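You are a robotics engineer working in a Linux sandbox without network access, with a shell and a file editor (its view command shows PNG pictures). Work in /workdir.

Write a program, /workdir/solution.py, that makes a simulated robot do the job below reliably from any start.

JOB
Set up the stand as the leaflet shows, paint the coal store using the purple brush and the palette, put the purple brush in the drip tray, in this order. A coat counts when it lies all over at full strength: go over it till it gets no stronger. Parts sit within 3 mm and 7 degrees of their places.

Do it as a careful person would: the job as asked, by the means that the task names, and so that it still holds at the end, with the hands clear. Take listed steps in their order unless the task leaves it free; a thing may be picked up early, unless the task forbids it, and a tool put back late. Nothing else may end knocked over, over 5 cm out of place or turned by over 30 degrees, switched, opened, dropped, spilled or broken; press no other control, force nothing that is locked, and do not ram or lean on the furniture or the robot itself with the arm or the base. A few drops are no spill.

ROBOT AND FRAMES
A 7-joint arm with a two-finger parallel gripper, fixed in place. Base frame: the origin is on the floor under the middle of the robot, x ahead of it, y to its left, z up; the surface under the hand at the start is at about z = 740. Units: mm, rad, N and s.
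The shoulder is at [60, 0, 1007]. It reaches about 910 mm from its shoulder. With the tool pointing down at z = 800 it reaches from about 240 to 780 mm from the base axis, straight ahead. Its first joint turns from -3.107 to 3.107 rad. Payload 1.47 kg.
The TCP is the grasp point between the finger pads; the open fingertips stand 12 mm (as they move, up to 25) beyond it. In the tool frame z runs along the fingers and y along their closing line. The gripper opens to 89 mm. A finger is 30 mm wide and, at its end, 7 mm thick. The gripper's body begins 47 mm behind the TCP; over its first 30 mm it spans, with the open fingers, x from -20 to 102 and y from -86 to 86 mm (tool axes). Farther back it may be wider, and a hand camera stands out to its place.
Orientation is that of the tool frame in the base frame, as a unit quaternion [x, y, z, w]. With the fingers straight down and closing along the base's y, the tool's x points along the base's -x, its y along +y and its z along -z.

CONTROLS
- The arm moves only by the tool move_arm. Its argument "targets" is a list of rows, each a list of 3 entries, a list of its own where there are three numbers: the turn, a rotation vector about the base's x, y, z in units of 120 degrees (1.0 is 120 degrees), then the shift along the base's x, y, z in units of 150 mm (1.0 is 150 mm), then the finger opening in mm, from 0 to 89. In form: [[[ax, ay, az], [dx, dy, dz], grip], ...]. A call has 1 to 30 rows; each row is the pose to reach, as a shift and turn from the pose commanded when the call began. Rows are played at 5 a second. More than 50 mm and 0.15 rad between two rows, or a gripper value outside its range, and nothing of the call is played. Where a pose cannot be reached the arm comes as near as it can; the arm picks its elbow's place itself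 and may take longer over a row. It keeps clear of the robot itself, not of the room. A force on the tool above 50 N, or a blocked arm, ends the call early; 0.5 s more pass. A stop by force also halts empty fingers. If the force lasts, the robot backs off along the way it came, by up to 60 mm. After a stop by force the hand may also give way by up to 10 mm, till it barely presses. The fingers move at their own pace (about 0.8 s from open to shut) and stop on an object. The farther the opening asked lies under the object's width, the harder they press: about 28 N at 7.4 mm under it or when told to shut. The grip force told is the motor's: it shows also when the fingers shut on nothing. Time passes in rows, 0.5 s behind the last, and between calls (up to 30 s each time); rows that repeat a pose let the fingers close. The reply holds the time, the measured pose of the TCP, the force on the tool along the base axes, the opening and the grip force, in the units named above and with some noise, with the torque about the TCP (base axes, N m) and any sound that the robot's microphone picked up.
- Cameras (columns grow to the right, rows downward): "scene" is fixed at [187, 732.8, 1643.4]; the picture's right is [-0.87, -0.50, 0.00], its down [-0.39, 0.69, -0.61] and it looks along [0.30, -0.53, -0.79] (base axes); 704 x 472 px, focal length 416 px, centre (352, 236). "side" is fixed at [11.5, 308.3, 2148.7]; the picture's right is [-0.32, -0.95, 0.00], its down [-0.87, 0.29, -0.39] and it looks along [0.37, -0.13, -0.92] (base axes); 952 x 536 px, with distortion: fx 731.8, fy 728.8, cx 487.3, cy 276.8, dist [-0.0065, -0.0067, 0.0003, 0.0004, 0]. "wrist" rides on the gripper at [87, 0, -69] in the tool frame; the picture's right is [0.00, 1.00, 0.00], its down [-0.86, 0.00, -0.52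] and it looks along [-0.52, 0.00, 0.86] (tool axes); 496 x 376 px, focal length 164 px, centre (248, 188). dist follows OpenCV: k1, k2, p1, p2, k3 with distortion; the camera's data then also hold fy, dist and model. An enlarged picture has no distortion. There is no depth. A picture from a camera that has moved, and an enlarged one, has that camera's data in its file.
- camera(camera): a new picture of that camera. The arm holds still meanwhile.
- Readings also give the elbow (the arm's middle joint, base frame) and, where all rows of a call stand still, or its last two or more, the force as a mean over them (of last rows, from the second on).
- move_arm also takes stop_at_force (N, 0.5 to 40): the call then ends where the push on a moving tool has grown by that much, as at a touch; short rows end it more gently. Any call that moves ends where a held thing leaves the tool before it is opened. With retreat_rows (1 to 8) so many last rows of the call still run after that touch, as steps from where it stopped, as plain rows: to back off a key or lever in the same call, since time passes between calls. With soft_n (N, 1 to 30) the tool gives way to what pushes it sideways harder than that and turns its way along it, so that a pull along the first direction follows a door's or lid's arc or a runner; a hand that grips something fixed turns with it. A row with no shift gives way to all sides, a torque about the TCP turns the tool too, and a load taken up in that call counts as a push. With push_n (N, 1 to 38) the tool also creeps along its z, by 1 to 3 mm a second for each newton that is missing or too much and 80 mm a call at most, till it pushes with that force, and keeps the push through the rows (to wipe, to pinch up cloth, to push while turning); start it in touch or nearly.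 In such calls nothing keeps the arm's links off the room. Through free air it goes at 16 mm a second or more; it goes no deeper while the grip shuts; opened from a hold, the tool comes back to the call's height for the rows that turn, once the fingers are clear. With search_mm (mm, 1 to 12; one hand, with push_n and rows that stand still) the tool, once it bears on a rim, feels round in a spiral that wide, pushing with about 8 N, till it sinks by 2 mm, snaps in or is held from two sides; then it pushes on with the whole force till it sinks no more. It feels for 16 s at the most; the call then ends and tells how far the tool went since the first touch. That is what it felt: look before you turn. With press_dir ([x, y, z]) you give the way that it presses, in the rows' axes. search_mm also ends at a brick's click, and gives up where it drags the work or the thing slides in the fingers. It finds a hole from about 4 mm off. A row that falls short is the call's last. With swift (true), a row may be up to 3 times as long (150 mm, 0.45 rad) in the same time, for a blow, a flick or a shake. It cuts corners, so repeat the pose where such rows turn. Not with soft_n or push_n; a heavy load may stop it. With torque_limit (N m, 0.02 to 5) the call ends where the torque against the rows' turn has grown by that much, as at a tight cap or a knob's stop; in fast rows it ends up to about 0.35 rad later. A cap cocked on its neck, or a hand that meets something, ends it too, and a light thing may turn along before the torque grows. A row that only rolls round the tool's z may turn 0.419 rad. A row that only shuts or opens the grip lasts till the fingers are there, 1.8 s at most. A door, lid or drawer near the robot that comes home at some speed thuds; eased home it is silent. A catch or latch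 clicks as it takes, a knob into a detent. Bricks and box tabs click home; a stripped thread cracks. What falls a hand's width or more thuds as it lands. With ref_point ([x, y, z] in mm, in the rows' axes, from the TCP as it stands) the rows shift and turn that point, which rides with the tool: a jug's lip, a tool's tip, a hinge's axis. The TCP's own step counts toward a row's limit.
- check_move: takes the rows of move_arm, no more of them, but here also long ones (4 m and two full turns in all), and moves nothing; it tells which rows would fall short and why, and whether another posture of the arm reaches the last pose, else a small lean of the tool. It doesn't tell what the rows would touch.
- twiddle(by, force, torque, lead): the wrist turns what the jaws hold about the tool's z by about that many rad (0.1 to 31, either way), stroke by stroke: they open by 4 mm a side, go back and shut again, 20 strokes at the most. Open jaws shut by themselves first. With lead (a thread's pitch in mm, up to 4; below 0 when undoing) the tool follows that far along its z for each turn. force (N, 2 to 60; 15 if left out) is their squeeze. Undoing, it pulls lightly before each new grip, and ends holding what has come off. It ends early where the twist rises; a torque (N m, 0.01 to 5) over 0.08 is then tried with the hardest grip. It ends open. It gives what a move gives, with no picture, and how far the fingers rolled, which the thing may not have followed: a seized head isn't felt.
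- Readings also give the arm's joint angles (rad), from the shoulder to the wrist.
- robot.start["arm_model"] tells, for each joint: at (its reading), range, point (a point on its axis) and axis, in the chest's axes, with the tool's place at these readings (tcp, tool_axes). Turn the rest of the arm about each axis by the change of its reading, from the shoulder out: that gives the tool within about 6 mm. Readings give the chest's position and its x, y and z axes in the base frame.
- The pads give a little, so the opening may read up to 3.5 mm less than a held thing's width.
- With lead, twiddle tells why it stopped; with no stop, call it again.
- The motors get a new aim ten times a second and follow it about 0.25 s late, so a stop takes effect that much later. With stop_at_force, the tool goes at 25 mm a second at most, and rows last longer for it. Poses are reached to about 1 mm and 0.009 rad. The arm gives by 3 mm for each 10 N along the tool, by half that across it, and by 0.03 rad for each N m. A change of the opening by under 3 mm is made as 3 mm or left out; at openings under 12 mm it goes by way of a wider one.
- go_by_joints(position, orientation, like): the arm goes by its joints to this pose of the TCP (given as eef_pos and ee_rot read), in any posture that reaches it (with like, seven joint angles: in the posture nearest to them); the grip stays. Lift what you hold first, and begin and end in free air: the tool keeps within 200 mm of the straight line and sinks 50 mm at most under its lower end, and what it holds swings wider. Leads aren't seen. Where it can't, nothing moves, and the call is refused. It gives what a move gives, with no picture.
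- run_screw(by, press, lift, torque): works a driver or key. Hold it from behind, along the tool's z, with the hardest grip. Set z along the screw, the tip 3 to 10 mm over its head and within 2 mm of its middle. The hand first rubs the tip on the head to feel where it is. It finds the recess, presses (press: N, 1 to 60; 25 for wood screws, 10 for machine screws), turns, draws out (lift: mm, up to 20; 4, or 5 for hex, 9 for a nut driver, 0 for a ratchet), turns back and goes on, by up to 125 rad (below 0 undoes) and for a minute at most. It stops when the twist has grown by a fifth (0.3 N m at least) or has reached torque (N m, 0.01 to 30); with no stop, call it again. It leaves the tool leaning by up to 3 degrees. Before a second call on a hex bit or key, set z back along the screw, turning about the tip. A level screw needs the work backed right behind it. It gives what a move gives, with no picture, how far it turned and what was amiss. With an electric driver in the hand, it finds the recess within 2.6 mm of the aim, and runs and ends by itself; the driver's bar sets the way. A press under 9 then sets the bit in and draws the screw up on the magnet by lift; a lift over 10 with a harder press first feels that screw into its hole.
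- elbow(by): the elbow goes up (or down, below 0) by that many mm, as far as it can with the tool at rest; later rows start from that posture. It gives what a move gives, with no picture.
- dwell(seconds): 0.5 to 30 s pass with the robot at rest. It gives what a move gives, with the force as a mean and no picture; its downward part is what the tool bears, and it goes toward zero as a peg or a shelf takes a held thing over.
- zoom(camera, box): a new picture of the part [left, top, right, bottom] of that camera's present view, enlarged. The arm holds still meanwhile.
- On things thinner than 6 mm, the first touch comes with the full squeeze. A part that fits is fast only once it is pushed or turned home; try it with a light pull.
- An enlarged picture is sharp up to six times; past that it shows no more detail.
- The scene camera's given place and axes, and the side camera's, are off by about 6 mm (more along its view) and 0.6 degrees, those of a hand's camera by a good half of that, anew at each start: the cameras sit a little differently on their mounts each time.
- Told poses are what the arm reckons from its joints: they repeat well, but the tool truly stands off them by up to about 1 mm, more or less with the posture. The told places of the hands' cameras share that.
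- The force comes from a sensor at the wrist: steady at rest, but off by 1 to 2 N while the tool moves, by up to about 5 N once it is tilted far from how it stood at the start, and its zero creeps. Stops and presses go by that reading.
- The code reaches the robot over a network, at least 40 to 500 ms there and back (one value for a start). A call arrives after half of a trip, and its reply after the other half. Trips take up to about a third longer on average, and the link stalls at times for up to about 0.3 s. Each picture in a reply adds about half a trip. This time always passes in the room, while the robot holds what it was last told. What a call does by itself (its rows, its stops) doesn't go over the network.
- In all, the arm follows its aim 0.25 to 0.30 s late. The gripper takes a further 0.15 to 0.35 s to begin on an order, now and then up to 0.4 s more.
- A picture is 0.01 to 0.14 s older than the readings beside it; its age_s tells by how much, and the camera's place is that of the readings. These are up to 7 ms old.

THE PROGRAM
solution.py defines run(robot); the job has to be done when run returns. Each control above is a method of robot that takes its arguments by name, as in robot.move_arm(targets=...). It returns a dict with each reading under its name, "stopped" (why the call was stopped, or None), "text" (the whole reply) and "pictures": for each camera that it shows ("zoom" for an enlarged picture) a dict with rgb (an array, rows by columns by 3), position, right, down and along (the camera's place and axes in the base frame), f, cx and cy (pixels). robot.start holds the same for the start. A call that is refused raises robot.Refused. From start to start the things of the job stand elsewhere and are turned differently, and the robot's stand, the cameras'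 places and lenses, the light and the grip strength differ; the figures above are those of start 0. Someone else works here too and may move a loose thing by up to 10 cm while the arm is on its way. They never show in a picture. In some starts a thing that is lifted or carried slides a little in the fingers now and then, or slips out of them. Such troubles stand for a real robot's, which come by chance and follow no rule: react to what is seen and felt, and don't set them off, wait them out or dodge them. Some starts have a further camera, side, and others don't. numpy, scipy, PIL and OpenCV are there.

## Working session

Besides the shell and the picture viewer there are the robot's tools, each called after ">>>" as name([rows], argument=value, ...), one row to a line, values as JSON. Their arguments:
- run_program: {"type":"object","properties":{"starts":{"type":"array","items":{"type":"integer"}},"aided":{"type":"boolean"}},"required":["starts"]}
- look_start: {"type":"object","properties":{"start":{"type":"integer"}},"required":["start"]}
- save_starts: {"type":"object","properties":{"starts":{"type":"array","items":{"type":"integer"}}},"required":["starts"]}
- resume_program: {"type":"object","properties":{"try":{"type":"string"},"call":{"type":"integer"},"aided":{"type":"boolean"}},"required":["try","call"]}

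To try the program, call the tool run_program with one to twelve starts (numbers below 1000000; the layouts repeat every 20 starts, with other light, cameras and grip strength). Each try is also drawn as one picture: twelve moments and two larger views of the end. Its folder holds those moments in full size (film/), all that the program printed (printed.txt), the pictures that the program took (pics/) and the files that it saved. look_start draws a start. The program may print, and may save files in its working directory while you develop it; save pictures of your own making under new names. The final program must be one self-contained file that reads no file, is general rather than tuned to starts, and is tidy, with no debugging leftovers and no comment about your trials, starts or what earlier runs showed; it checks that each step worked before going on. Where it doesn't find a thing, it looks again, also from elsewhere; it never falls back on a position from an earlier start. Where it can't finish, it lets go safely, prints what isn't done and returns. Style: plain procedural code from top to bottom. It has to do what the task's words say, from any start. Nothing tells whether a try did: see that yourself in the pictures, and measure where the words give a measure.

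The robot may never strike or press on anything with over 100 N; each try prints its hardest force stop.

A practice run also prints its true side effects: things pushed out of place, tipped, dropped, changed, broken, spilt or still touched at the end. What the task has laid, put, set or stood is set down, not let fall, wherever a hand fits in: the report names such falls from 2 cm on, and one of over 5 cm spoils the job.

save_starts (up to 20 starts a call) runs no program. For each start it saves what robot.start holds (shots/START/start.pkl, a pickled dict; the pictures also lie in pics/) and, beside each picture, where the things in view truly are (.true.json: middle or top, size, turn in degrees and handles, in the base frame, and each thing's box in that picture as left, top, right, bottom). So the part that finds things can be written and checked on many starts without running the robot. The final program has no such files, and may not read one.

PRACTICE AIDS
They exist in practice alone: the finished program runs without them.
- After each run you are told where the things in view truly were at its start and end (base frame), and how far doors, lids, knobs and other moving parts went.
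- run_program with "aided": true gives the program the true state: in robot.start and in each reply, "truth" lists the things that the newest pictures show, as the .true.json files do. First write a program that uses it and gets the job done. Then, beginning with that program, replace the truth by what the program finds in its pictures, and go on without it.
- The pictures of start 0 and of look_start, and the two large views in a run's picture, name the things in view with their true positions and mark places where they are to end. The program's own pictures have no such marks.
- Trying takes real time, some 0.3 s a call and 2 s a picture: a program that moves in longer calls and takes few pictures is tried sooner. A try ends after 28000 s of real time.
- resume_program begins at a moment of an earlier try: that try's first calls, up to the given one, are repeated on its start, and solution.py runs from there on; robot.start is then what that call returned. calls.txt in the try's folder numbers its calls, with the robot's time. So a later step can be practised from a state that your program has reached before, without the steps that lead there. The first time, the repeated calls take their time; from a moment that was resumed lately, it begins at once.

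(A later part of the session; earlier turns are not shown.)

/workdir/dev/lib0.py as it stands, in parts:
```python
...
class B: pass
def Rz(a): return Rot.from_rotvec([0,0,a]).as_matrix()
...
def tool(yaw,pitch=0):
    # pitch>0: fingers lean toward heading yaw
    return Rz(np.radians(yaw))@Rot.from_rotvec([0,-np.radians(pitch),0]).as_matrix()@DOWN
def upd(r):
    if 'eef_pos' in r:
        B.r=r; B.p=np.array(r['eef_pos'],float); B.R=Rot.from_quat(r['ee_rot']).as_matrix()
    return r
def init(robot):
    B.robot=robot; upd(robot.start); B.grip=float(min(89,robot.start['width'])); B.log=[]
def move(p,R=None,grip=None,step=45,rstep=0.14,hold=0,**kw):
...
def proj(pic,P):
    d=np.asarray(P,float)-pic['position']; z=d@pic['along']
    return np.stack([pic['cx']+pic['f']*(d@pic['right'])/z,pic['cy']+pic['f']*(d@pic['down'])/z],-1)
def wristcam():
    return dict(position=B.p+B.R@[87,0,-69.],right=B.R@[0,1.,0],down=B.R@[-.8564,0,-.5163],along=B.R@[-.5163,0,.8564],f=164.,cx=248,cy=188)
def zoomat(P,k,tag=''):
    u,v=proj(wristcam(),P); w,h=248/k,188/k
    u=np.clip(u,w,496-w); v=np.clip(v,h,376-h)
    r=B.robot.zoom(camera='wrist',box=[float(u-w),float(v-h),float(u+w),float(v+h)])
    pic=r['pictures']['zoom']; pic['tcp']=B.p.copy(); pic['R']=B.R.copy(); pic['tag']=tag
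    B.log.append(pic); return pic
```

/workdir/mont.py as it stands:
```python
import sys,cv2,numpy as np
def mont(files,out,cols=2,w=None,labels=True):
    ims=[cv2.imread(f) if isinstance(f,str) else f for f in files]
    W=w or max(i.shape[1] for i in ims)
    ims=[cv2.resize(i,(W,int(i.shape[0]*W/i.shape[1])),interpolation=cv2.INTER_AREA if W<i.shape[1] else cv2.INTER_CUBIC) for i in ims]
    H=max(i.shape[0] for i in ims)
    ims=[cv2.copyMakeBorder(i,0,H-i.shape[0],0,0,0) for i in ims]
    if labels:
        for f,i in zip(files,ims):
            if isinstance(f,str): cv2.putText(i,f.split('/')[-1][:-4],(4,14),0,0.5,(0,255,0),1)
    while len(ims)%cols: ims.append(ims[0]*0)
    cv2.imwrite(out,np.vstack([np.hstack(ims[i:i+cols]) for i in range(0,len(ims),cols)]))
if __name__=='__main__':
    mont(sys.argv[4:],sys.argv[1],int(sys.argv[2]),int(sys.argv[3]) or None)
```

View /tmp/a.png

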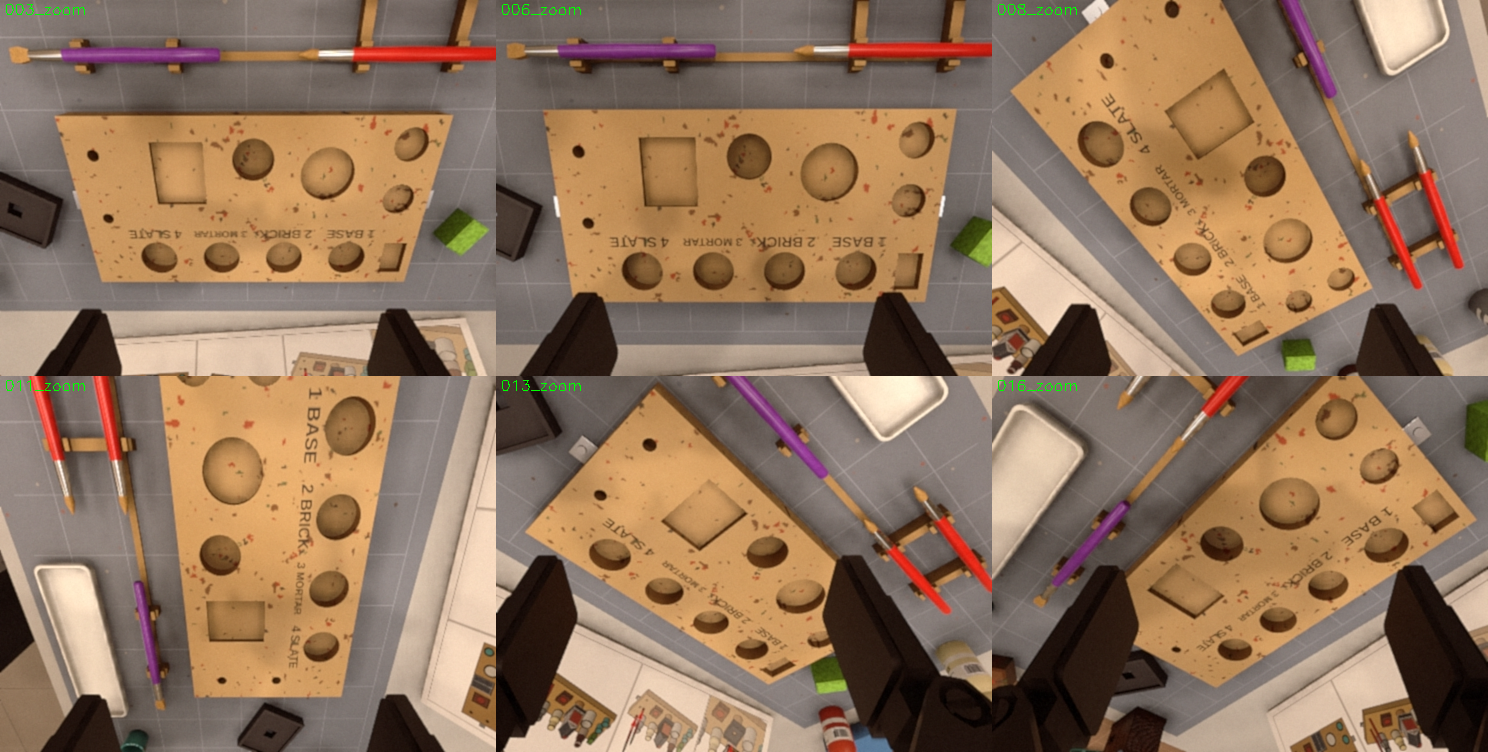

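View /tmp/b.png

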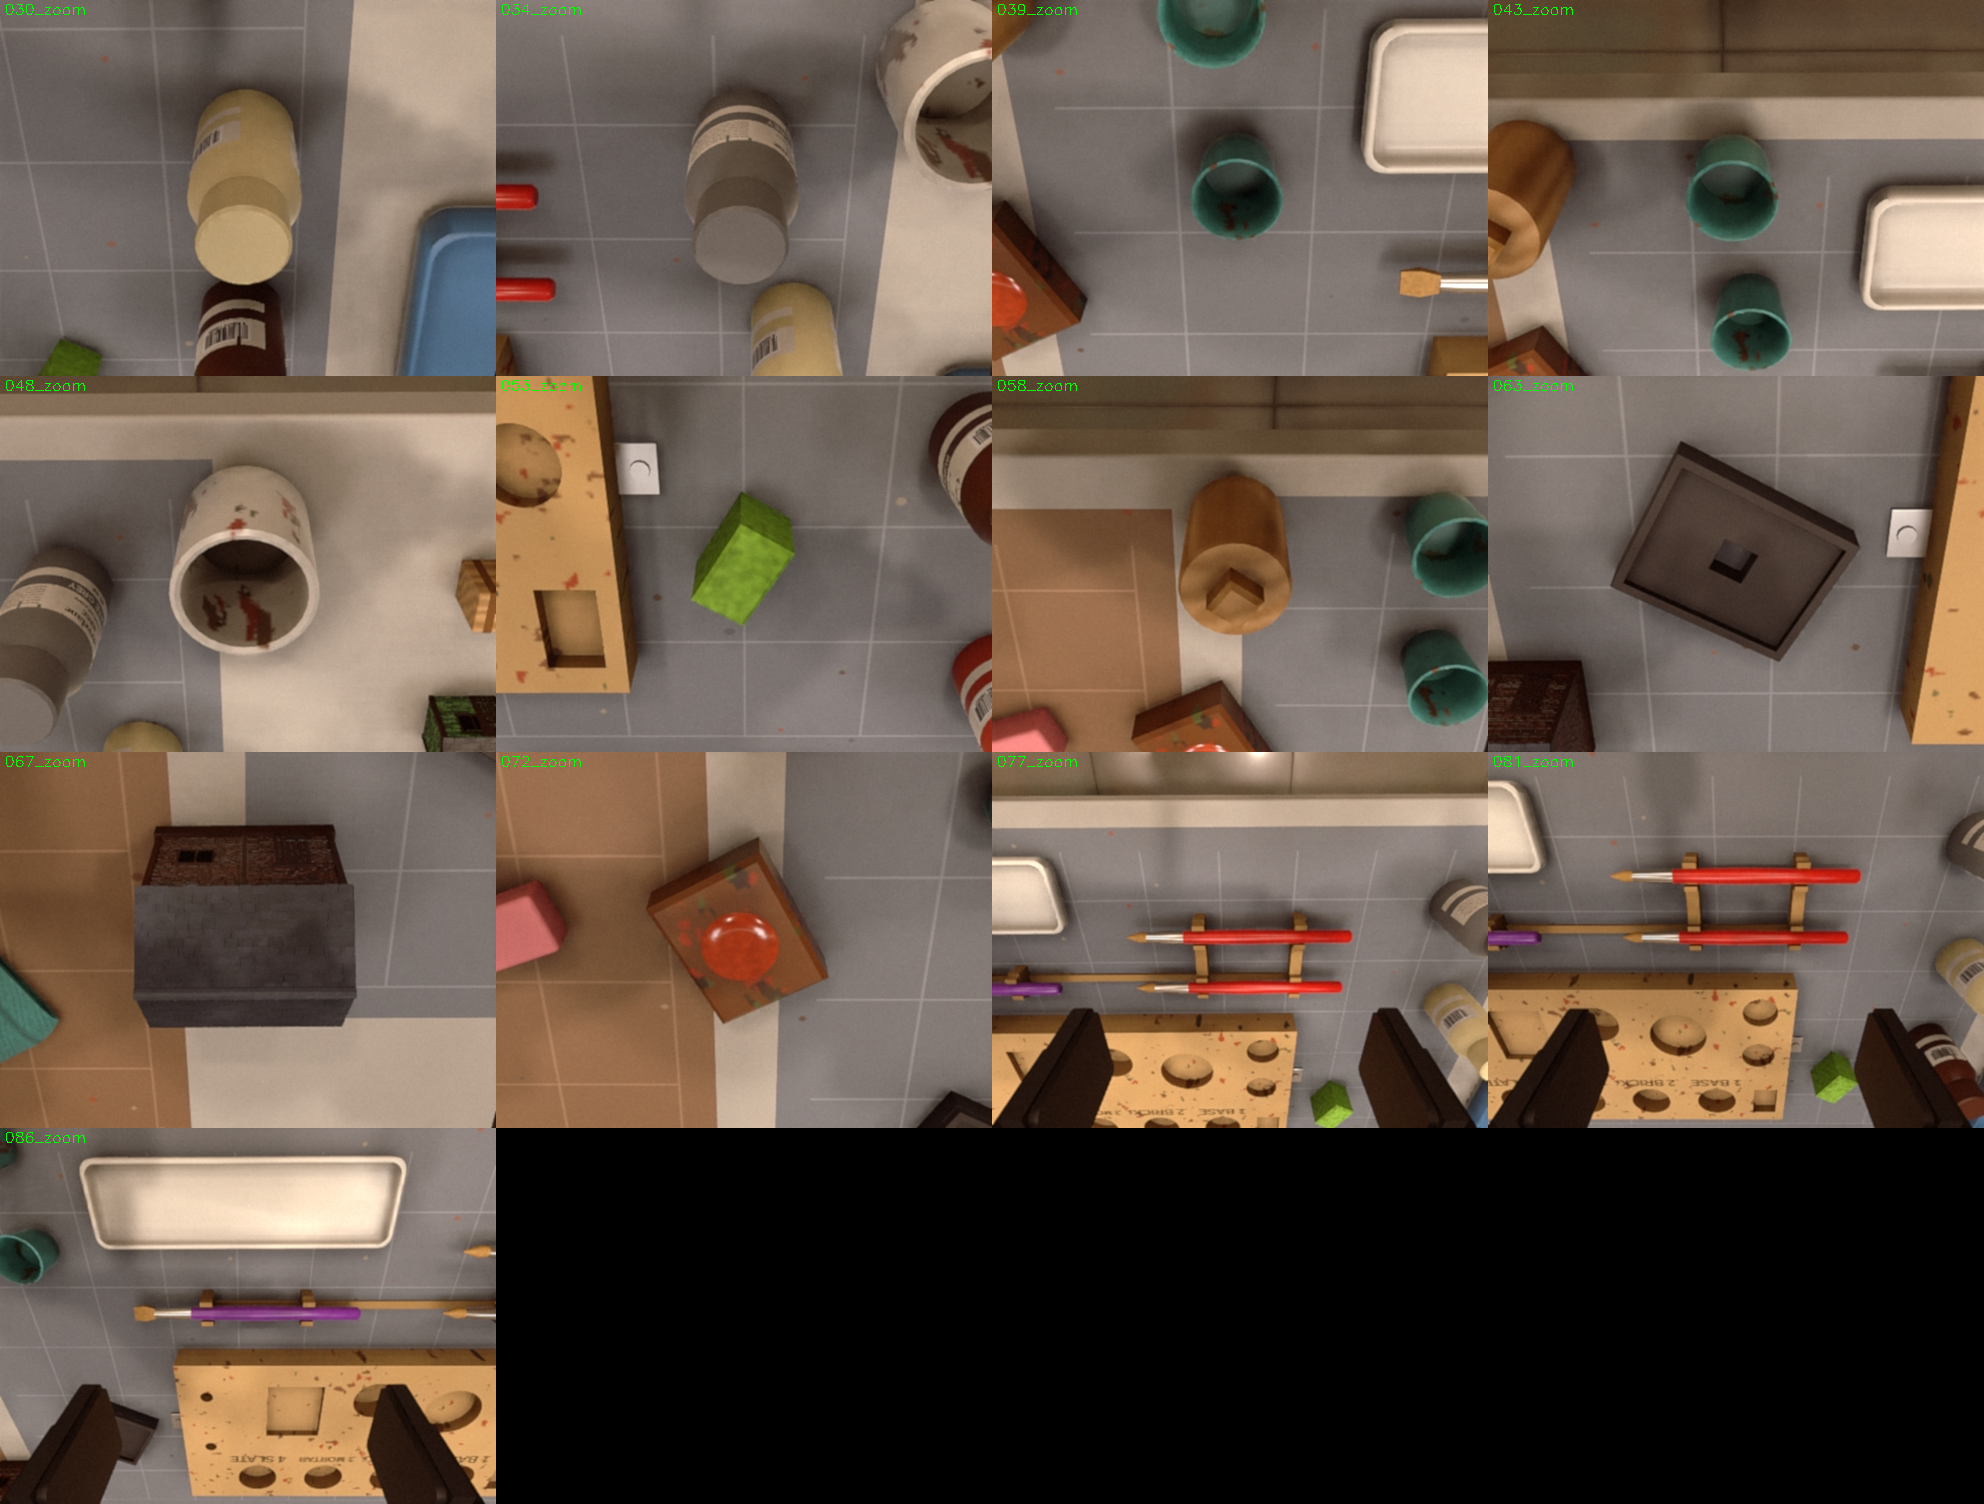

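```bash
cd /workdir; cat > dev/kin.py <<'E'
def set_arm(start):
    m=start['arm_model']; C=np.array(start['chest axes']).T; o=np.array(start['chest position'])
    ax=np.array(m['axis'])@C.T
    B.axis=ax/np.linalg.norm(ax,axis=1,keepdims=True); B.point=np.array(m['point'])@C.T+o
    B.at=np.array(m['at']); B.lim=np.array(m['range'])
    B.tcp0=C@m['tcp']+o; B.R0=Rot.from_matrix(C@np.array(m['tool_axes']).T).as_matrix()
def fk(q):
    q=np.atleast_2d(q); n=len(q)
    R=np.tile(np.eye(3),(n,1,1)); t=np.zeros((n,3)); A=[];P=[]
    for j in range(7):
        A.append(R@B.axis[j]); P.append(R@B.point[j]+t)
        R=R@Rot.from_rotvec(np.outer(q[:,j]-B.at[j],B.axis[j])).as_matrix()
        t=P[-1]-R@B.point[j]
    return R@B.tcp0+t,R@B.R0,np.stack(A,1),np.stack(P,1)
def ik(p,R,q0=None,iters=60):
    p=np.atleast_2d(p); R=np.reshape(R,(-1,3,3)); n=len(p)
    if q0 is None:
        az=np.arctan2(p[:,1],p[:,0]-60)
        q=np.tile([0,0.2,0,1.3,0,1.1,0],(n,1)); q[:,0]=az
        _,R1,_,_=fk(q)
        D=R1.transpose(0,2,1)@R
        q[:,6]=np.arctan2(D[:,1,0]-D[:,0,1],D[:,0,0]+D[:,1,1])
    else: q=np.array(np.broadcast_to(q0,(n,7)),float)
    lo,hi=B.lim[:,0]+.05,B.lim[:,1]-.05
    for it in range(iters):
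        t,Q,A,P=fk(q)
        e=np.hstack([(p-t)/300,Rot.from_matrix(R@Q.transpose(0,2,1)).as_rotvec()])
        J=np.concatenate([np.cross(A,t[:,None]-P)/300,A],2).transpose(0,2,1)
        Ji=J.transpose(0,2,1)@np.linalg.inv(J@J.transpose(0,2,1)+1e-3*np.eye(6))
        g=-q*[0,0,.3,0,.05,0,0]*(it<iters-10)
        dq=g+(Ji@(e-(J@g[...,None])[...,0])[...,None])[...,0]
        q=np.clip(q+dq/np.maximum(1,np.abs(dq).max(1,keepdims=True)/.4),lo,hi)
    return q,np.linalg.norm(e,axis=1)*300
def go(p,R):
    q,e=ik(p,R)
    r=upd(B.robot.go_by_joints(position=[float(v) for v in p],orientation=[float(v) for v in Rot.from_matrix(R).as_quat()],like=[float(v) for v in q[0]]))
    print('go',np.round(q[0],2),e.round(1),r['joint angles'],r['eef_pos'],r['clock'],r['stopped'])
    return r
E
cat dev/lib0.py dev/kin.py > /tmp/t.py; cat >> /tmp/t.py <<'E'
np.set_printoptions(precision=2,suppress=True,linewidth=150)
s=pickle.load(open('shots/0/start.pkl','rb')); set_arm(s)
print(fk([1.319, 0.305, -0.908, 1.805, 0.262, 1.157, -2.815])[:2])
print(fk([-0.983, 1.374, 1.82, 2.213, -1.26, 1.648, -1.876])[:2])
t,R,A,P=fk(np.zeros(7)); print(t,R,A,P)
for r in (250,300,500,700,750,780,800,850,890,920):
  for z in (775,880,950):
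    for pit in (0,15,30,45):
        R=tool(0,pit)@Rz(np.pi)
        q,e=ik([r,0,z],R)
        if e<1: print(r,z,pit,q,e); break
E
python3 /tmp/t.py
python3 - <<'E'
import json,glob,numpy as np
r={}
for s in range(20):
    for c in ['scene','side','wrist']:
        for o in json.load(open(f'/workdir/shots/{s}/pics/000_{c}.true.json'))['things']:
            p=o.get('centre',o.get('top')); r.setdefault(o['name'],{})[(s,tuple(p))]=np.hypot(p[0]-60,p[1])
for k,v in r.items(): print(k,len(v),np.sort(list(v.values())).round()[[0,1,2,-4,-3,-2,-1]])
E
```

```text
(array([[520.8 , 259.03, 961.23]]), array([[[-1., -0.,  0.],
        [-0.,  1.,  0.],
        [-0.,  0., -1.]]]))
(array([[454.3 , 166.05, 879.73]]), array([[[-1., -0., -0.],
        [-0.,  1.,  0.],
        [ 0.,  0., -1.]]]))
[[ -40.93   -0.07 1889.27]] [[[-1.  0. -0.]
  [-0. -1.  0.]
  [-0.  0.  1.]]] [[[ 0.  0.  1.]
  [-0.  1.  0.]
  [ 0. -0.  1.]
  [-0.  1. -0.]
  [ 0. -0.  1.]
  [-0.  1.  0.]
  [-0.  0.  1.]]] [[[  60.      0.02 1007.  ]
  [  60.      0.02 1007.  ]
  [  60.03    0.05 1299.98]
  [ 112.54    0.05 1299.99]
  [  35.09    0.02 1642.48]
  [  35.09    0.02 1642.48]
  [ -40.9    -0.03 1739.47]]]
250 880 0 [[-0.   -1.06 -0.    3.05  0.    1.15  0.  ]] [0.]
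250 950 0 [[-0.   -1.1  -0.    2.86  0.    1.38  0.  ]] [0.]
300 775 0 [[-0.   -0.34 -0.    3.05  0.    0.43  0.  ]] [0.]
300 880 0 [[-0.   -0.75 -0.    2.93  0.    0.97  0.  ]] [0.]
300 950 0 [[-0.   -0.85 -0.    2.76  0.    1.22  0.  ]] [0.]
500 775 0 [[-0.    0.25 -0.    2.36 -0.    0.53  0.  ]] [0.]
500 880 0 [[-0.    0.02 -0.    2.29 -0.    0.84  0.  ]] [0.]
500 950 0 [[-0.   -0.08  0.    2.18 -0.    1.04  0.  ]] [0.]
700 775 0 [[-0.    0.8  -0.    1.44 -0.    0.9   0.  ]] [0.]
700 880 0 [[-0.    0.66 -0.    1.36 -0.    1.12  0.  ]] [0.]
700 950 0 [[-0.    0.62 -0.    1.22 -0.    1.3   0.  ]] [0.]
750 775 0 [[-0.    1.01 -0.    1.06 -0.    1.07  0.  ]] [0.]
750 880 0 [[-0.    0.91 -0.    0.94 -0.    1.29  0.  ]] [0.]
750 950 0 [[-0.    0.94 -0.    0.68 -0.    1.52  0.  ]] [0.]
780 775 0 [[-0.    1.24 -0.    0.64 -0.    1.26  0.  ]] [0.]
780 880 15 [[-0.    0.77 -0.    1.26 -0.    0.85  0.  ]] [0.]
780 950 15 [[-0.    0.72 -0.    1.14 -0.    1.02  0.  ]] [0.]
800 775 15 [[-0.    1.   -0.    1.16 -0.    0.72  0.  ]] [0.]
800 880 15 [[-0.    0.86 -0.    1.1  -0.    0.92  0.  ]] [0.]
800 950 15 [[-0.    0.83 -0.    0.96 -0.    1.09  0.  ]] [0.]
850 775 30 [[-0.    1.08 -0.    1.16 -0.    0.39  0.  ]] [0.]
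850 880 30 [[-0.    0.9  -0.    1.16 -0.    0.56  0.  ]] [0.]
850 950 30 [[-0.    0.83 -0.    1.08 -0.    0.71  0.  ]] [0.]
890 775 30 [[-0.    1.34 -0.    0.66 -0.    0.62  0.  ]] [0.]
890 880 30 [[-0.    1.17 -0.    0.68 -0.    0.77  0.  ]] [0.]
890 950 45 [[-0.    0.89 -0.    1.14 -0.    0.33  0.  ]] [0.]
920 775 45 [[-0.    1.4  -0.    0.7  -0.    0.25  0.  ]] [0.]
920 880 45 [[-0.    1.15 -0.    0.86 -0.    0.34  0.  ]] [0.]
920 950 45 [[-0.    1.07 -0.    0.82 -0.    0.47  0.  ]] [0.]
stubby brown paint pot 20 [371. 399. 420. 676. 714. 749. 758.]
stubby red paint pot 20 [356. 359. 393. 713. 722. 831. 848.]
stubby cream paint pot 20 [289. 296. 380. 664. 697. 726. 781.]
stubby grey paint pot 20 [408. 415. 445. 710. 738. 743. 759.]
thimble cup 40 [239. 242. 245. 674. 701. 779. 830.]
brush washing beaker 20 [445. 449. 453. 712. 713. 728. 766.]
dabbing sponge 20 [293. 419. 454. 722. 729. 766. 771.]
wooden painting handle 20 [233. 317. 377. 704. 714. 768. 795.]
model cradle 20 [386. 407. 418. 684. 697. 754. 795.]
coal store 20 [503. 512. 539. 722. 747. 749. 880.]
palette 20 [236. 307. 337. 609. 645. 674. 689.]
red round brush 40 [281. 322. 340. 557. 567. 567. 585.]
purple brush 20 [341. 355. 355. 480. 490. 539. 584.]
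drip tray 20 [282. 298. 308. 441. 446. 495. 509.]
```

```bash
cd /workdir; sed -i 's/\[0,0.2,0,1.3,0,1.1,0\]/[0,0.2,0,2.1,0,0.85,0]/' dev/kin.py; cat >> dev/kin.py <<'E'
def T(heading,tilt=0,roll=0):
    return tool(heading,tilt)@Rz(np.pi)@Rot.from_rotvec([np.radians(roll),0,0]).as_matrix()
def fzoom(cam,P,k,tag=''):
    pic=B.robot.start['pictures'][cam]; H,W=pic['rgb'].shape[:2]
    u,v=proj(pic,P); w,h=W/2/k,H/2/k
    u=np.clip(u,w,W-w); v=np.clip(v,h,H-h)
    pic=B.robot.zoom(camera=cam,box=[float(u-w),float(v-h),float(u+w),float(v+h)])['pictures']['zoom']
    pic['tcp']=B.p.copy(); pic['R']=B.R.copy(); pic['tag']=tag; pic['width']=B.r['width']; B.log.append(pic); return pic
E
cat dev/lib0.py dev/kin.py > solution.py; cat >> solution.py <<'E'
def run(robot):
    init(robot); set_arm(robot.start)
    go([520,260,1000],T(0))
    for p,R in [([500,260,930],T(0)),([500,160,900],T(0)),([500,360,900],T(0)),([570,200,900],T(90)),([570,120,900],T(90)),([570,300,900],T(-90)),([570,400,900],T(-90)),([570,260,930],T(-150)),([570,260,930],T(150))]:
        go(p,R); 
        c=wristcam()['position']; 
        zoomat([580,c[1]*.7+.3*260,760],2.0,'stand')
    go([600,-100,960],T(-90))
    move([668,-130,850]); zoomat([668,-75,775],6,'gable'); zoomat([668,-75,775],3,'gable')
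    move([668,-130,900]); go([668,40,900],T(90)); move([668,40,850]); zoomat([668,-15,775],4,'back')
    move([668,40,950]); go([590,-45,950],T(-160));  move([590,-65,860]); zoomat([668,-45,775],4,'side')
    move([590,-65,950]); go([620,-45,950],T(0)); move([581,-45,850]); zoomat([668,-45,775],3,'top')
    # gripper profile
    move([581,-45,950])
    go([430,330,1050],T(120,-35))
    for g in (89,45,10):
        move(B.p,grip=g,hold=5); fzoom('scene',B.p-B.R[:,2]*30,4,'grip')
        zoomat(B.p,1.6,'fing%d'%g)
    go([430,330,1050],T(30,0,0)); move(B.p,grip=89,hold=5); fzoom('scene',B.p-B.R[:,2]*60,3,'grip')
    pickle.dump(B.log,open('log.pkl','wb'))
E

```

```text
(no output)
```

>>> run_program(starts=[0])

```text
start 0: the program ran to its end; ended at 76 s after 49 calls; force stops 0; side effects: none; picture: runs/005_start0/film.png
truly, at the start (base frame, mm): stubby brown paint pot middle [581.0, 538.0, 775.0], turned 29.0 degrees; stubby red paint pot middle [674.0, 560.0, 775.0], turned 60.0 degrees; stubby cream paint pot middle [500.0, 540.0, 775.0], turned 64.0 degrees; stubby grey paint pot middle [415.0, 519.0, 775.0], turned -157.0 degrees; thimble cup middle [434.0, 32.0, 753.0], turned -80.0 degrees; thimble cup middle [375.0, 25.0, 753.0], turned 15.0 degrees; brush washing beaker middle [389.0, 586.0, 764.0], turned -92.0 degrees; dabbing sponge middle [617.0, 459.0, 755.0], turned -121.0 degrees; wooden painting handle middle [374.0, -47.0, 768.0], turned -36.0 degrees; model cradle middle [597.0, 45.0, 747.0], turned 151.0 degrees; coal store middle [668.0, -45.0, 774.0], turned 0.0 degrees; palette middle [480.0, -59.0, 749.0], turned -62.0 degrees; red round brush middle [432.0, 372.0, 756.0], turned 1.0 degrees; red round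 brush middle [474.0, 372.0, 756.0], turned 1.0 degrees; purple brush middle [474.0, 166.0, 756.0], turned 1.0 degrees; drip tray top [407.0, 164.0, 744.0], turned -90.0 degrees
truly, at the end (base frame, mm): stubby brown paint pot middle [581.0, 538.0, 775.0], turned 29.0 degrees; stubby red paint pot middle [674.0, 560.0, 775.0], turned 60.0 degrees; stubby cream paint pot middle [500.0, 540.0, 775.0], turned 64.0 degrees; stubby grey paint pot middle [415.0, 519.0, 775.0], turned -157.0 degrees; thimble cup middle [434.0, 32.0, 753.0], turned -80.0 degrees; thimble cup middle [375.0, 25.0, 753.0], turned 15.0 degrees; brush washing beaker middle [389.0, 586.0, 764.0], turned -92.0 degrees; dabbing sponge middle [617.0, 459.0, 755.0], turned -121.0 degrees; wooden painting handle middle [374.0, -47.0, 768.0], turned -36.0 degrees; model cradle middle [597.0, 45.0, 747.0], turned 151.0 degrees; coal store middle [668.0, -45.0, 774.0], turned 0.0 degrees; palette middle [480.0, -59.0, 749.0], turned -62.0 degrees; red round brush middle [432.0, 372.0, 756.0], turned 1.0 degrees; red round brush middle [474.0, 372.0, 756.0], turned 1.0 degrees; purple brush middle [474.0, 166.0, 756.0], turned 1.0 degrees; drip tray top [407.0, 164.0, 744.0], turned -90.0 degrees
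go [ 0.51  0.18 -0.    1.73 -0.    1.24  0.51] [0.] [0.545, 0.18, -0.031, 1.726, 0.005, 1.237, 0.513] [520.0, 260.0, 999.8] 4.2 None
go [ 0.53  0.17 -0.    1.94 -0.    1.03  0.53] [0.] [0.552, 0.173, -0.019, 1.937, 0.003, 1.033, 0.532] [500.5, 260.3, 930.2] 5.2 None
go [ 0.35  0.07 -0.    2.16 -0.    0.91  0.35] [0.] [0.436, 0.073, -0.091, 2.157, 0.01, 0.911, 0.34] [500.2, 159.3, 899.8] 6.3 None
go [ 0.69  0.39 -0.    1.73 -0.    1.03  0.69] [0.] [0.641, 0.389, 0.051, 1.728, -0.023, 1.028, 0.7] [500.7, 358.9, 900.1] 8.5 None
go [ 0.37  0.32 -0.    1.83 -0.    0.99 -1.2 ] [0.] [0.363, 0.319, 0.014, 1.829, -0.003, 0.99, -1.192] [569.8, 200.9, 899.8] 12.2 None
go [ 0.23  0.25 -0.    1.93 -0.    0.96 -1.34] [0.] [0.257, 0.243, -0.028, 1.937, 0.012, 0.958, -1.347] [569.5, 120.0, 900.3] 13.3 None
go [ 0.53  0.47 -0.    1.61 -0.    1.06  2.1 ] [0.] [0.539, 0.469, -0.009, 1.607, 0.007, 1.066, 2.096] [570.1, 300.6, 899.8] 18.0 None
go [ 0.66  0.68 -0.    1.27 -0.    1.19  2.24] [0.] [0.653, 0.679, 0.014, 1.271, -0.007, 1.192, 2.234] [570.3, 398.8, 900.6] 20.0 None
go [ 0.59  0.38 -0.14  1.66  0.06  1.11  3.  ] [14.8] [0.656, 0.379, -0.216, 1.665, 0.086, 1.107, 3.033] [569.7, 260.3, 929.6] 22.6 None
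go [ 0.47  0.37 -0.    1.66 -0.    1.11 -2.15] [0.] [0.436, 0.372, 0.042, 1.663, -0.019, 1.105, -2.136] [570.1, 259.8, 929.9] 29.2 None
go [-0.18  0.27 -0.    1.72 -0.    1.15  1.39] [0.] [-0.176, 0.271, -0.01, 1.719, 0.007, 1.154, 1.382] [600.1, -100.2, 960.2] 34.0 None
go [ 0.07  0.53 -0.    1.51 -0.    1.1  -1.51] [0.] [0.058, 0.527, 0.012, 1.515, -0.009, 1.098, -1.501] [668.4, 39.9, 900.9] 42.7 None
go [-0.09  0.22 -0.    1.82 -0.    1.1   2.71] [0.] [-0.019, 0.22, -0.072, 1.817, 0.017, 1.105, 2.693] [590.0, -44.8, 950.6] 50.6 None
go [-0.08  0.32 -0.    1.68 -0.    1.14 -0.08] [0.] [-0.115, 0.323, 0.042, 1.676, -0.016, 1.145, -0.07] [620.1, -45.0, 949.8] 57.9 None
go [ 1.    0.23 -0.02  1.58 -0.54  1.63 -1.05] [0.] [0.974, 0.23, 0.017, 1.581, -0.545, 1.625, -1.047] [430.7, 329.4, 1049.9] 63.1 None
go [ 0.73  0.06 -0.    1.74 -0.    1.35  0.2 ] [0.] [0.824, 0.058, -0.099, 1.735, 0.005, 1.351, 0.199] [430.0, 330.1, 1049.5] 73.1 None
```

```bash
cd /workdir; cat runs/005_start0/printed.txt; f=($(ls runs/005_start0/pics/*zoom.png)); python3 mont.py /tmp/a.png 3 0 ${f[@]:0:9}; python3 mont.py /tmp/b.png 3 0 ${f[@]:9:20}
```

```text
go [ 0.51  0.18 -0.    1.73 -0.    1.24  0.51] [0.] [0.545, 0.18, -0.031, 1.726, 0.005, 1.237, 0.513] [520.0, 260.0, 999.8] 4.2 None
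go [ 0.53  0.17 -0.    1.94 -0.    1.03  0.53] [0.] [0.552, 0.173, -0.019, 1.937, 0.003, 1.033, 0.532] [500.5, 260.3, 930.2] 5.2 None
go [ 0.35  0.07 -0.    2.16 -0.    0.91  0.35] [0.] [0.436, 0.073, -0.091, 2.157, 0.01, 0.911, 0.34] [500.2, 159.3, 899.8] 6.3 None
go [ 0.69  0.39 -0.    1.73 -0.    1.03  0.69] [0.] [0.641, 0.389, 0.051, 1.728, -0.023, 1.028, 0.7] [500.7, 358.9, 900.1] 8.5 None
go [ 0.37  0.32 -0.    1.83 -0.    0.99 -1.2 ] [0.] [0.363, 0.319, 0.014, 1.829, -0.003, 0.99, -1.192] [569.8, 200.9, 899.8] 12.2 None
go [ 0.23  0.25 -0.    1.93 -0.    0.96 -1.34] [0.] [0.257, 0.243, -0.028, 1.937, 0.012, 0.958, -1.347] [569.5, 120.0, 900.3] 13.3 None
go [ 0.53  0.47 -0.    1.61 -0.    1.06  2.1 ] [0.] [0.539, 0.469, -0.009, 1.607, 0.007, 1.066, 2.096] [570.1, 300.6, 899.8] 18.0 None
go [ 0.66  0.68 -0.    1.27 -0.    1.19  2.24] [0.] [0.653, 0.679, 0.014, 1.271, -0.007, 1.192, 2.234] [570.3, 398.8, 900.6] 20.0 None
go [ 0.59  0.38 -0.14  1.66  0.06  1.11  3.  ] [14.8] [0.656, 0.379, -0.216, 1.665, 0.086, 1.107, 3.033] [569.7, 260.3, 929.6] 22.6 None
go [ 0.47  0.37 -0.    1.66 -0.    1.11 -2.15] [0.] [0.436, 0.372, 0.042, 1.663, -0.019, 1.105, -2.136] [570.1, 259.8, 929.9] 29.2 None
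go [-0.18  0.27 -0.    1.72 -0.    1.15  1.39] [0.] [-0.176, 0.271, -0.01, 1.719, 0.007, 1.154, 1.382] [600.1, -100.2, 960.2] 34.0 None
go [ 0.07  0.53 -0.    1.51 -0.    1.1  -1.51] [0.] [0.058, 0.527, 0.012, 1.515, -0.009, 1.098, -1.501] [668.4, 39.9, 900.9] 42.7 None
go [-0.09  0.22 -0.    1.82 -0.    1.1   2.71] [0.] [-0.019, 0.22, -0.072, 1.817, 0.017, 1.105, 2.693] [590.0, -44.8, 950.6] 50.6 None
go [-0.08  0.32 -0.    1.68 -0.    1.14 -0.08] [0.] [-0.115, 0.323, 0.042, 1.676, -0.016, 1.145, -0.07] [620.1, -45.0, 949.8] 57.9 None
go [ 1.    0.23 -0.02  1.58 -0.54  1.63 -1.05] [0.] [0.974, 0.23, 0.017, 1.581, -0.545, 1.625, -1.047] [430.7, 329.4, 1049.9] 63.1 None
go [ 0.73  0.06 -0.    1.74 -0.    1.35  0.2 ] [0.] [0.824, 0.058, -0.099, 1.735, 0.005, 1.351, 0.199] [430.0, 330.1, 1049.5] 73.1 None
```

View /tmp/b.png

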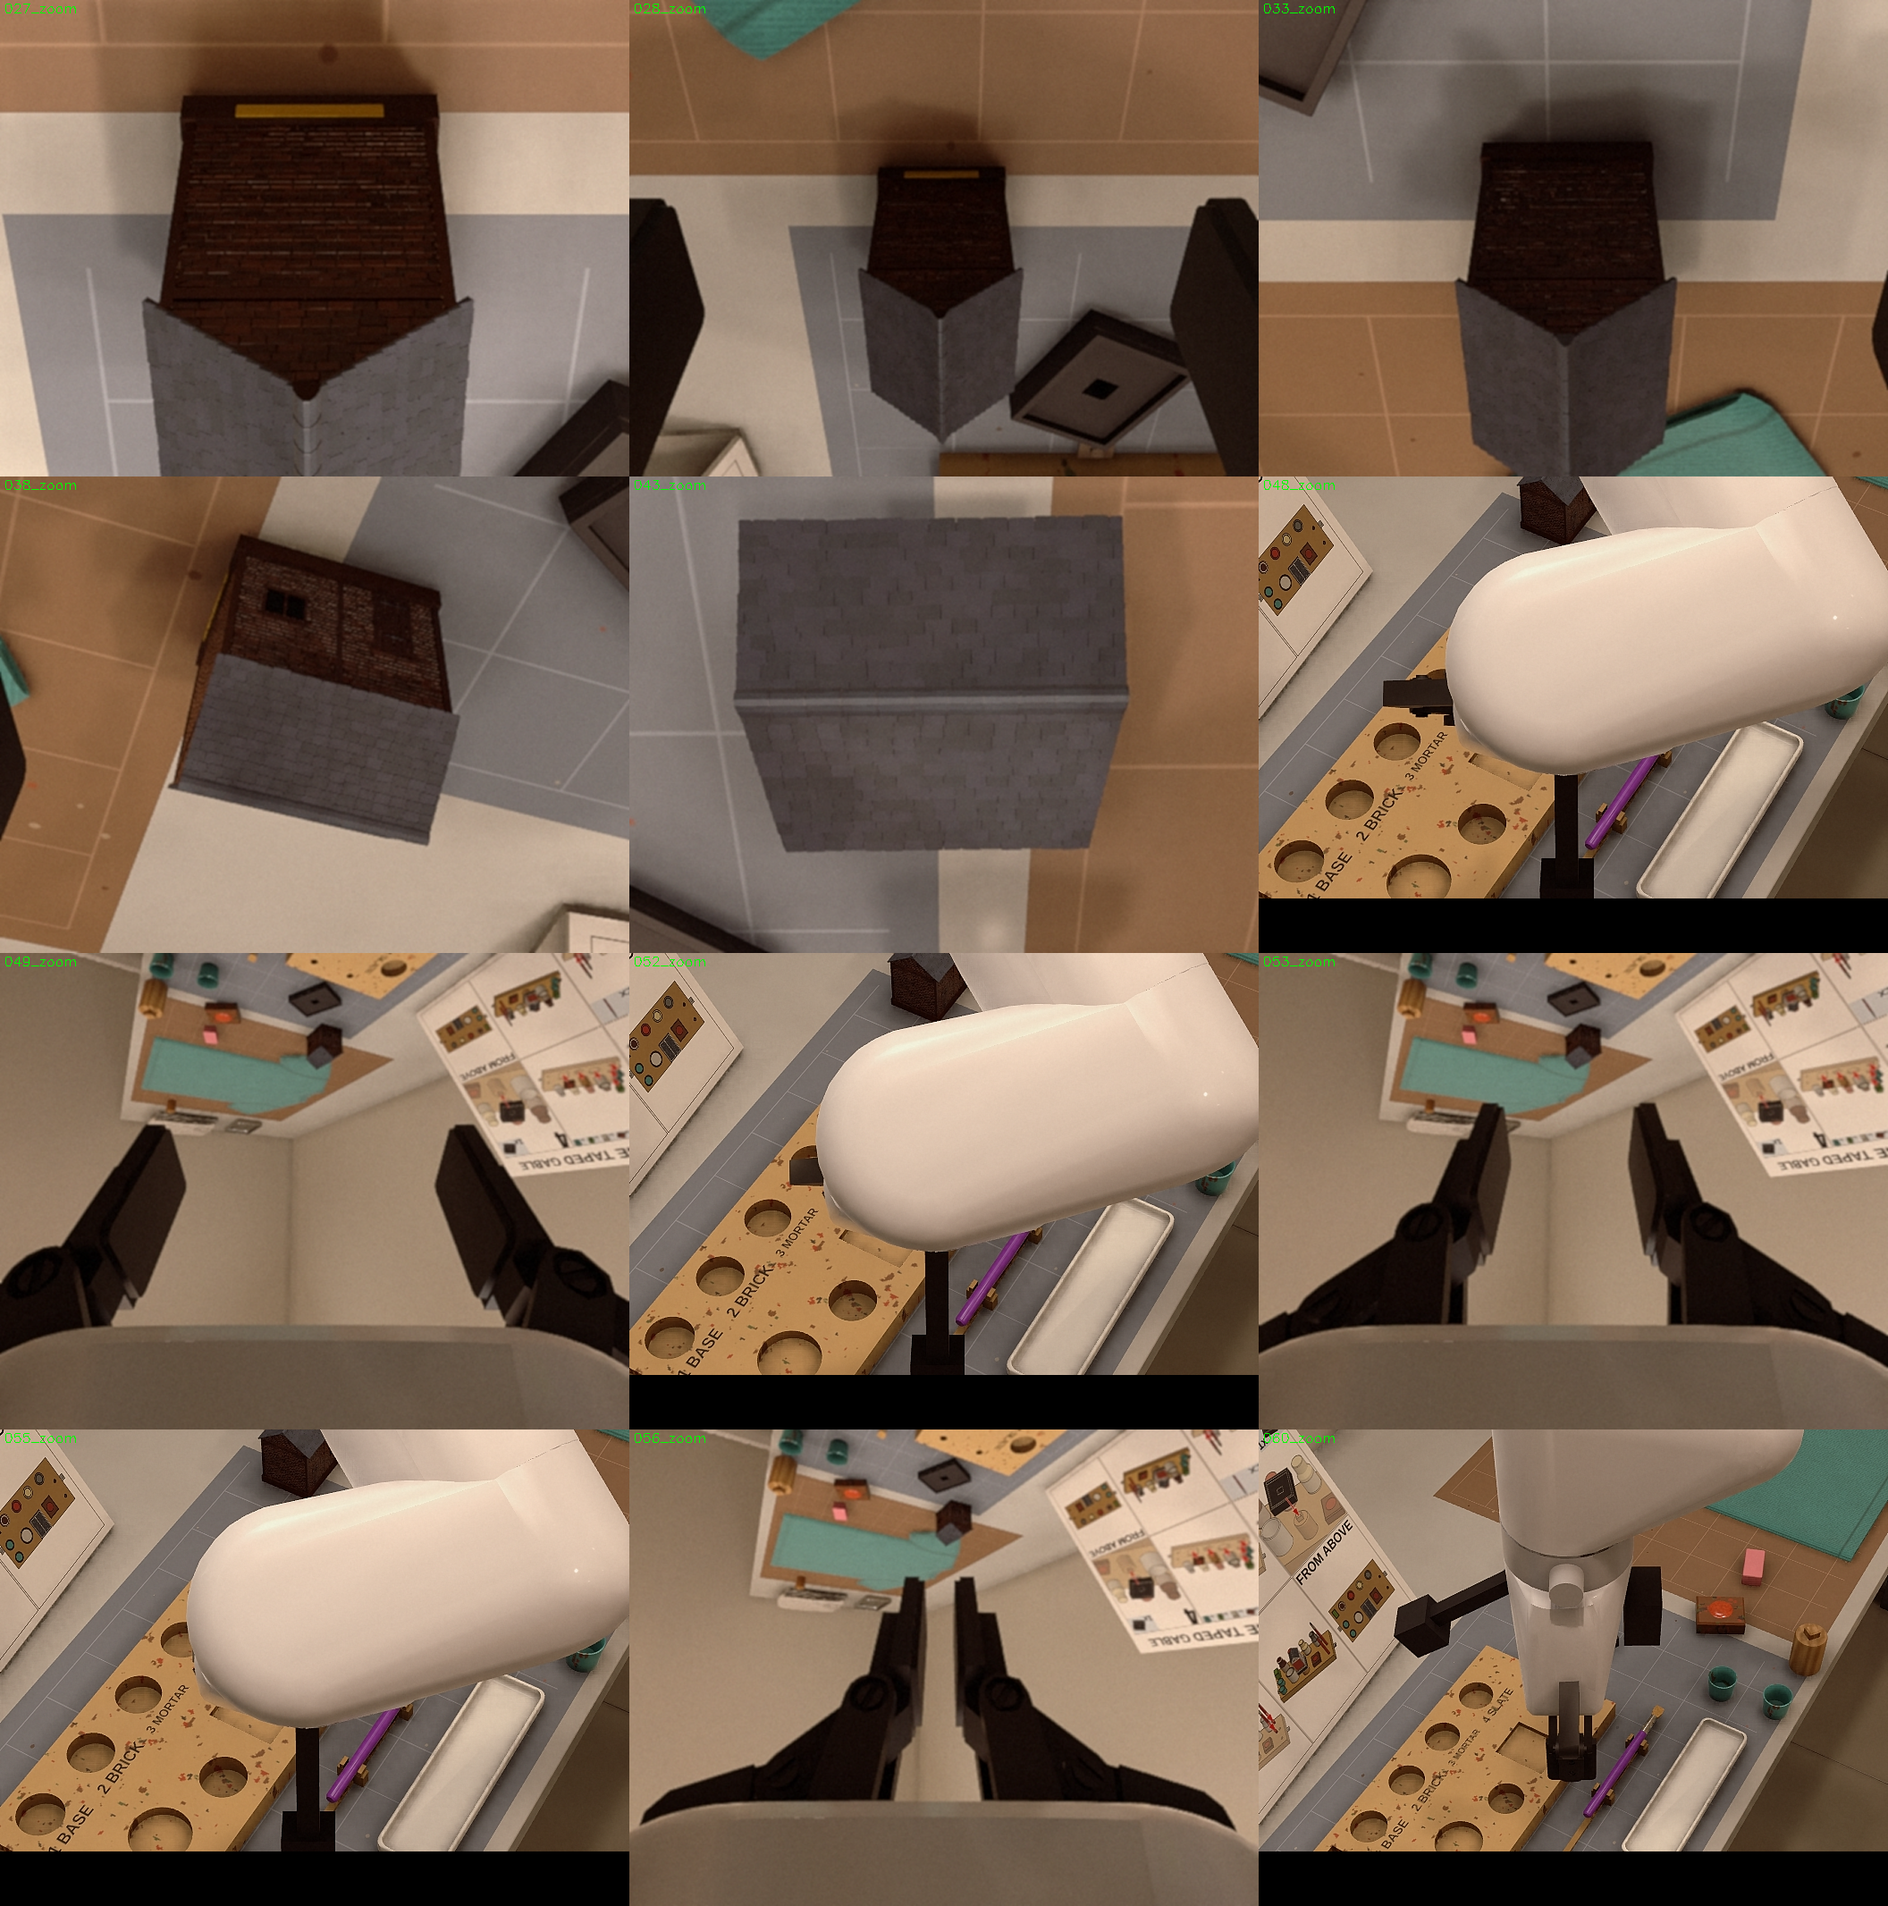

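```bash
cd /workdir; cat > dev/util.py <<'E'
import numpy as np, cv2, pickle, sys
from scipy.spatial.transform import Rotation as Rot
np.set_printoptions(precision=2,suppress=True,linewidth=170)
def proj(pic,P):
    d=np.asarray(P,float)-pic['position']; z=d@pic['along']
    return np.stack([pic['cx']+pic['f']*(d@pic['right'])/z,pic['cy']+pic['f']*(d@pic['down'])/z],-1)
def ortho(pic,o,ex,ey,w,h,res):
    u,v=np.meshgrid(np.arange(-w/2,w/2,res),np.arange(h/2,-h/2,-res))
    P=np.array(o,float)+u[...,None]*np.array(ex,float)+v[...,None]*np.array(ey,float)
    uv=proj(pic,P).astype(np.float32)
    return cv2.remap(pic['rgb'],uv[...,0],uv[...,1],cv2.INTER_LINEAR)
def save(f,rgb): cv2.imwrite(f,np.ascontiguousarray(rgb[...,::-1]))
E
cat > /tmp/t.py <<'E'
import sys; sys.path.insert(0,'dev')
from util import *
L=[p for p in pickle.load(open('runs/005_start0/log.pkl','rb')) if p['tag']=='stand']
for p in L: 
    print(p['R'].T@(p['position']-p['tcp']),p['R'].T@p['along'],p['R'].T@p['right'],p['f'],p['cx'],p['cy'])
ims=[ortho(p,[580,270,762],[0,-1,0],[1,0,0],360,200,.4) for p in L]
im=ims[0]
for i in ims[:1]:
    for x in range(-180,180,10): cv2.line(i,(int((x+180)/.4),0),(int((x+180)/.4),8 if x%50 else 20),(0,255,0))
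save('/tmp/a.png',np.vstack([np.hstack([ims[0],ims[3]]),np.hstack([ims[7],ims[8]])]))
E
python3 /tmp/t.py
```

```text
[ 86.96   0.14 -69.27] [-0.52 -0.    0.86] [0. 1. 0.] 328.1 248.6 372.6
[ 87.2    0.16 -69.4 ] [-0.52  0.    0.86] [-0.  1. -0.] 328.1 301.6 370.6
[ 87.16  -0.17 -69.47] [-0.52  0.    0.86] [0. 1. 0.] 328.1 194.8 370.4
[ 86.6    0.45 -69.58] [-0.52 -0.    0.86] [0. 1. 0.] 328.1 231.2 367.8
[ 86.49   0.87 -69.01] [-0.52 -0.    0.86] [0. 1. 0.] 328.1 229.0 376.0
[ 86.4   -0.66 -69.32] [-0.52  0.    0.86] [ 0.  1. -0.] 328.1 265.4 357.6
[ 86.7   -0.76 -69.22] [-0.52  0.    0.86] [ 0.  1. -0.] 328.1 266.4 376.0
[ 86.14  -0.22 -69.38] [-0.52  0.    0.86] [ 0.  1. -0.] 328.1 289.0 260.4
[ 86.12   0.37 -69.47] [-0.52  0.    0.86] [0. 1. 0.] 328.1 206.4 261.0
```

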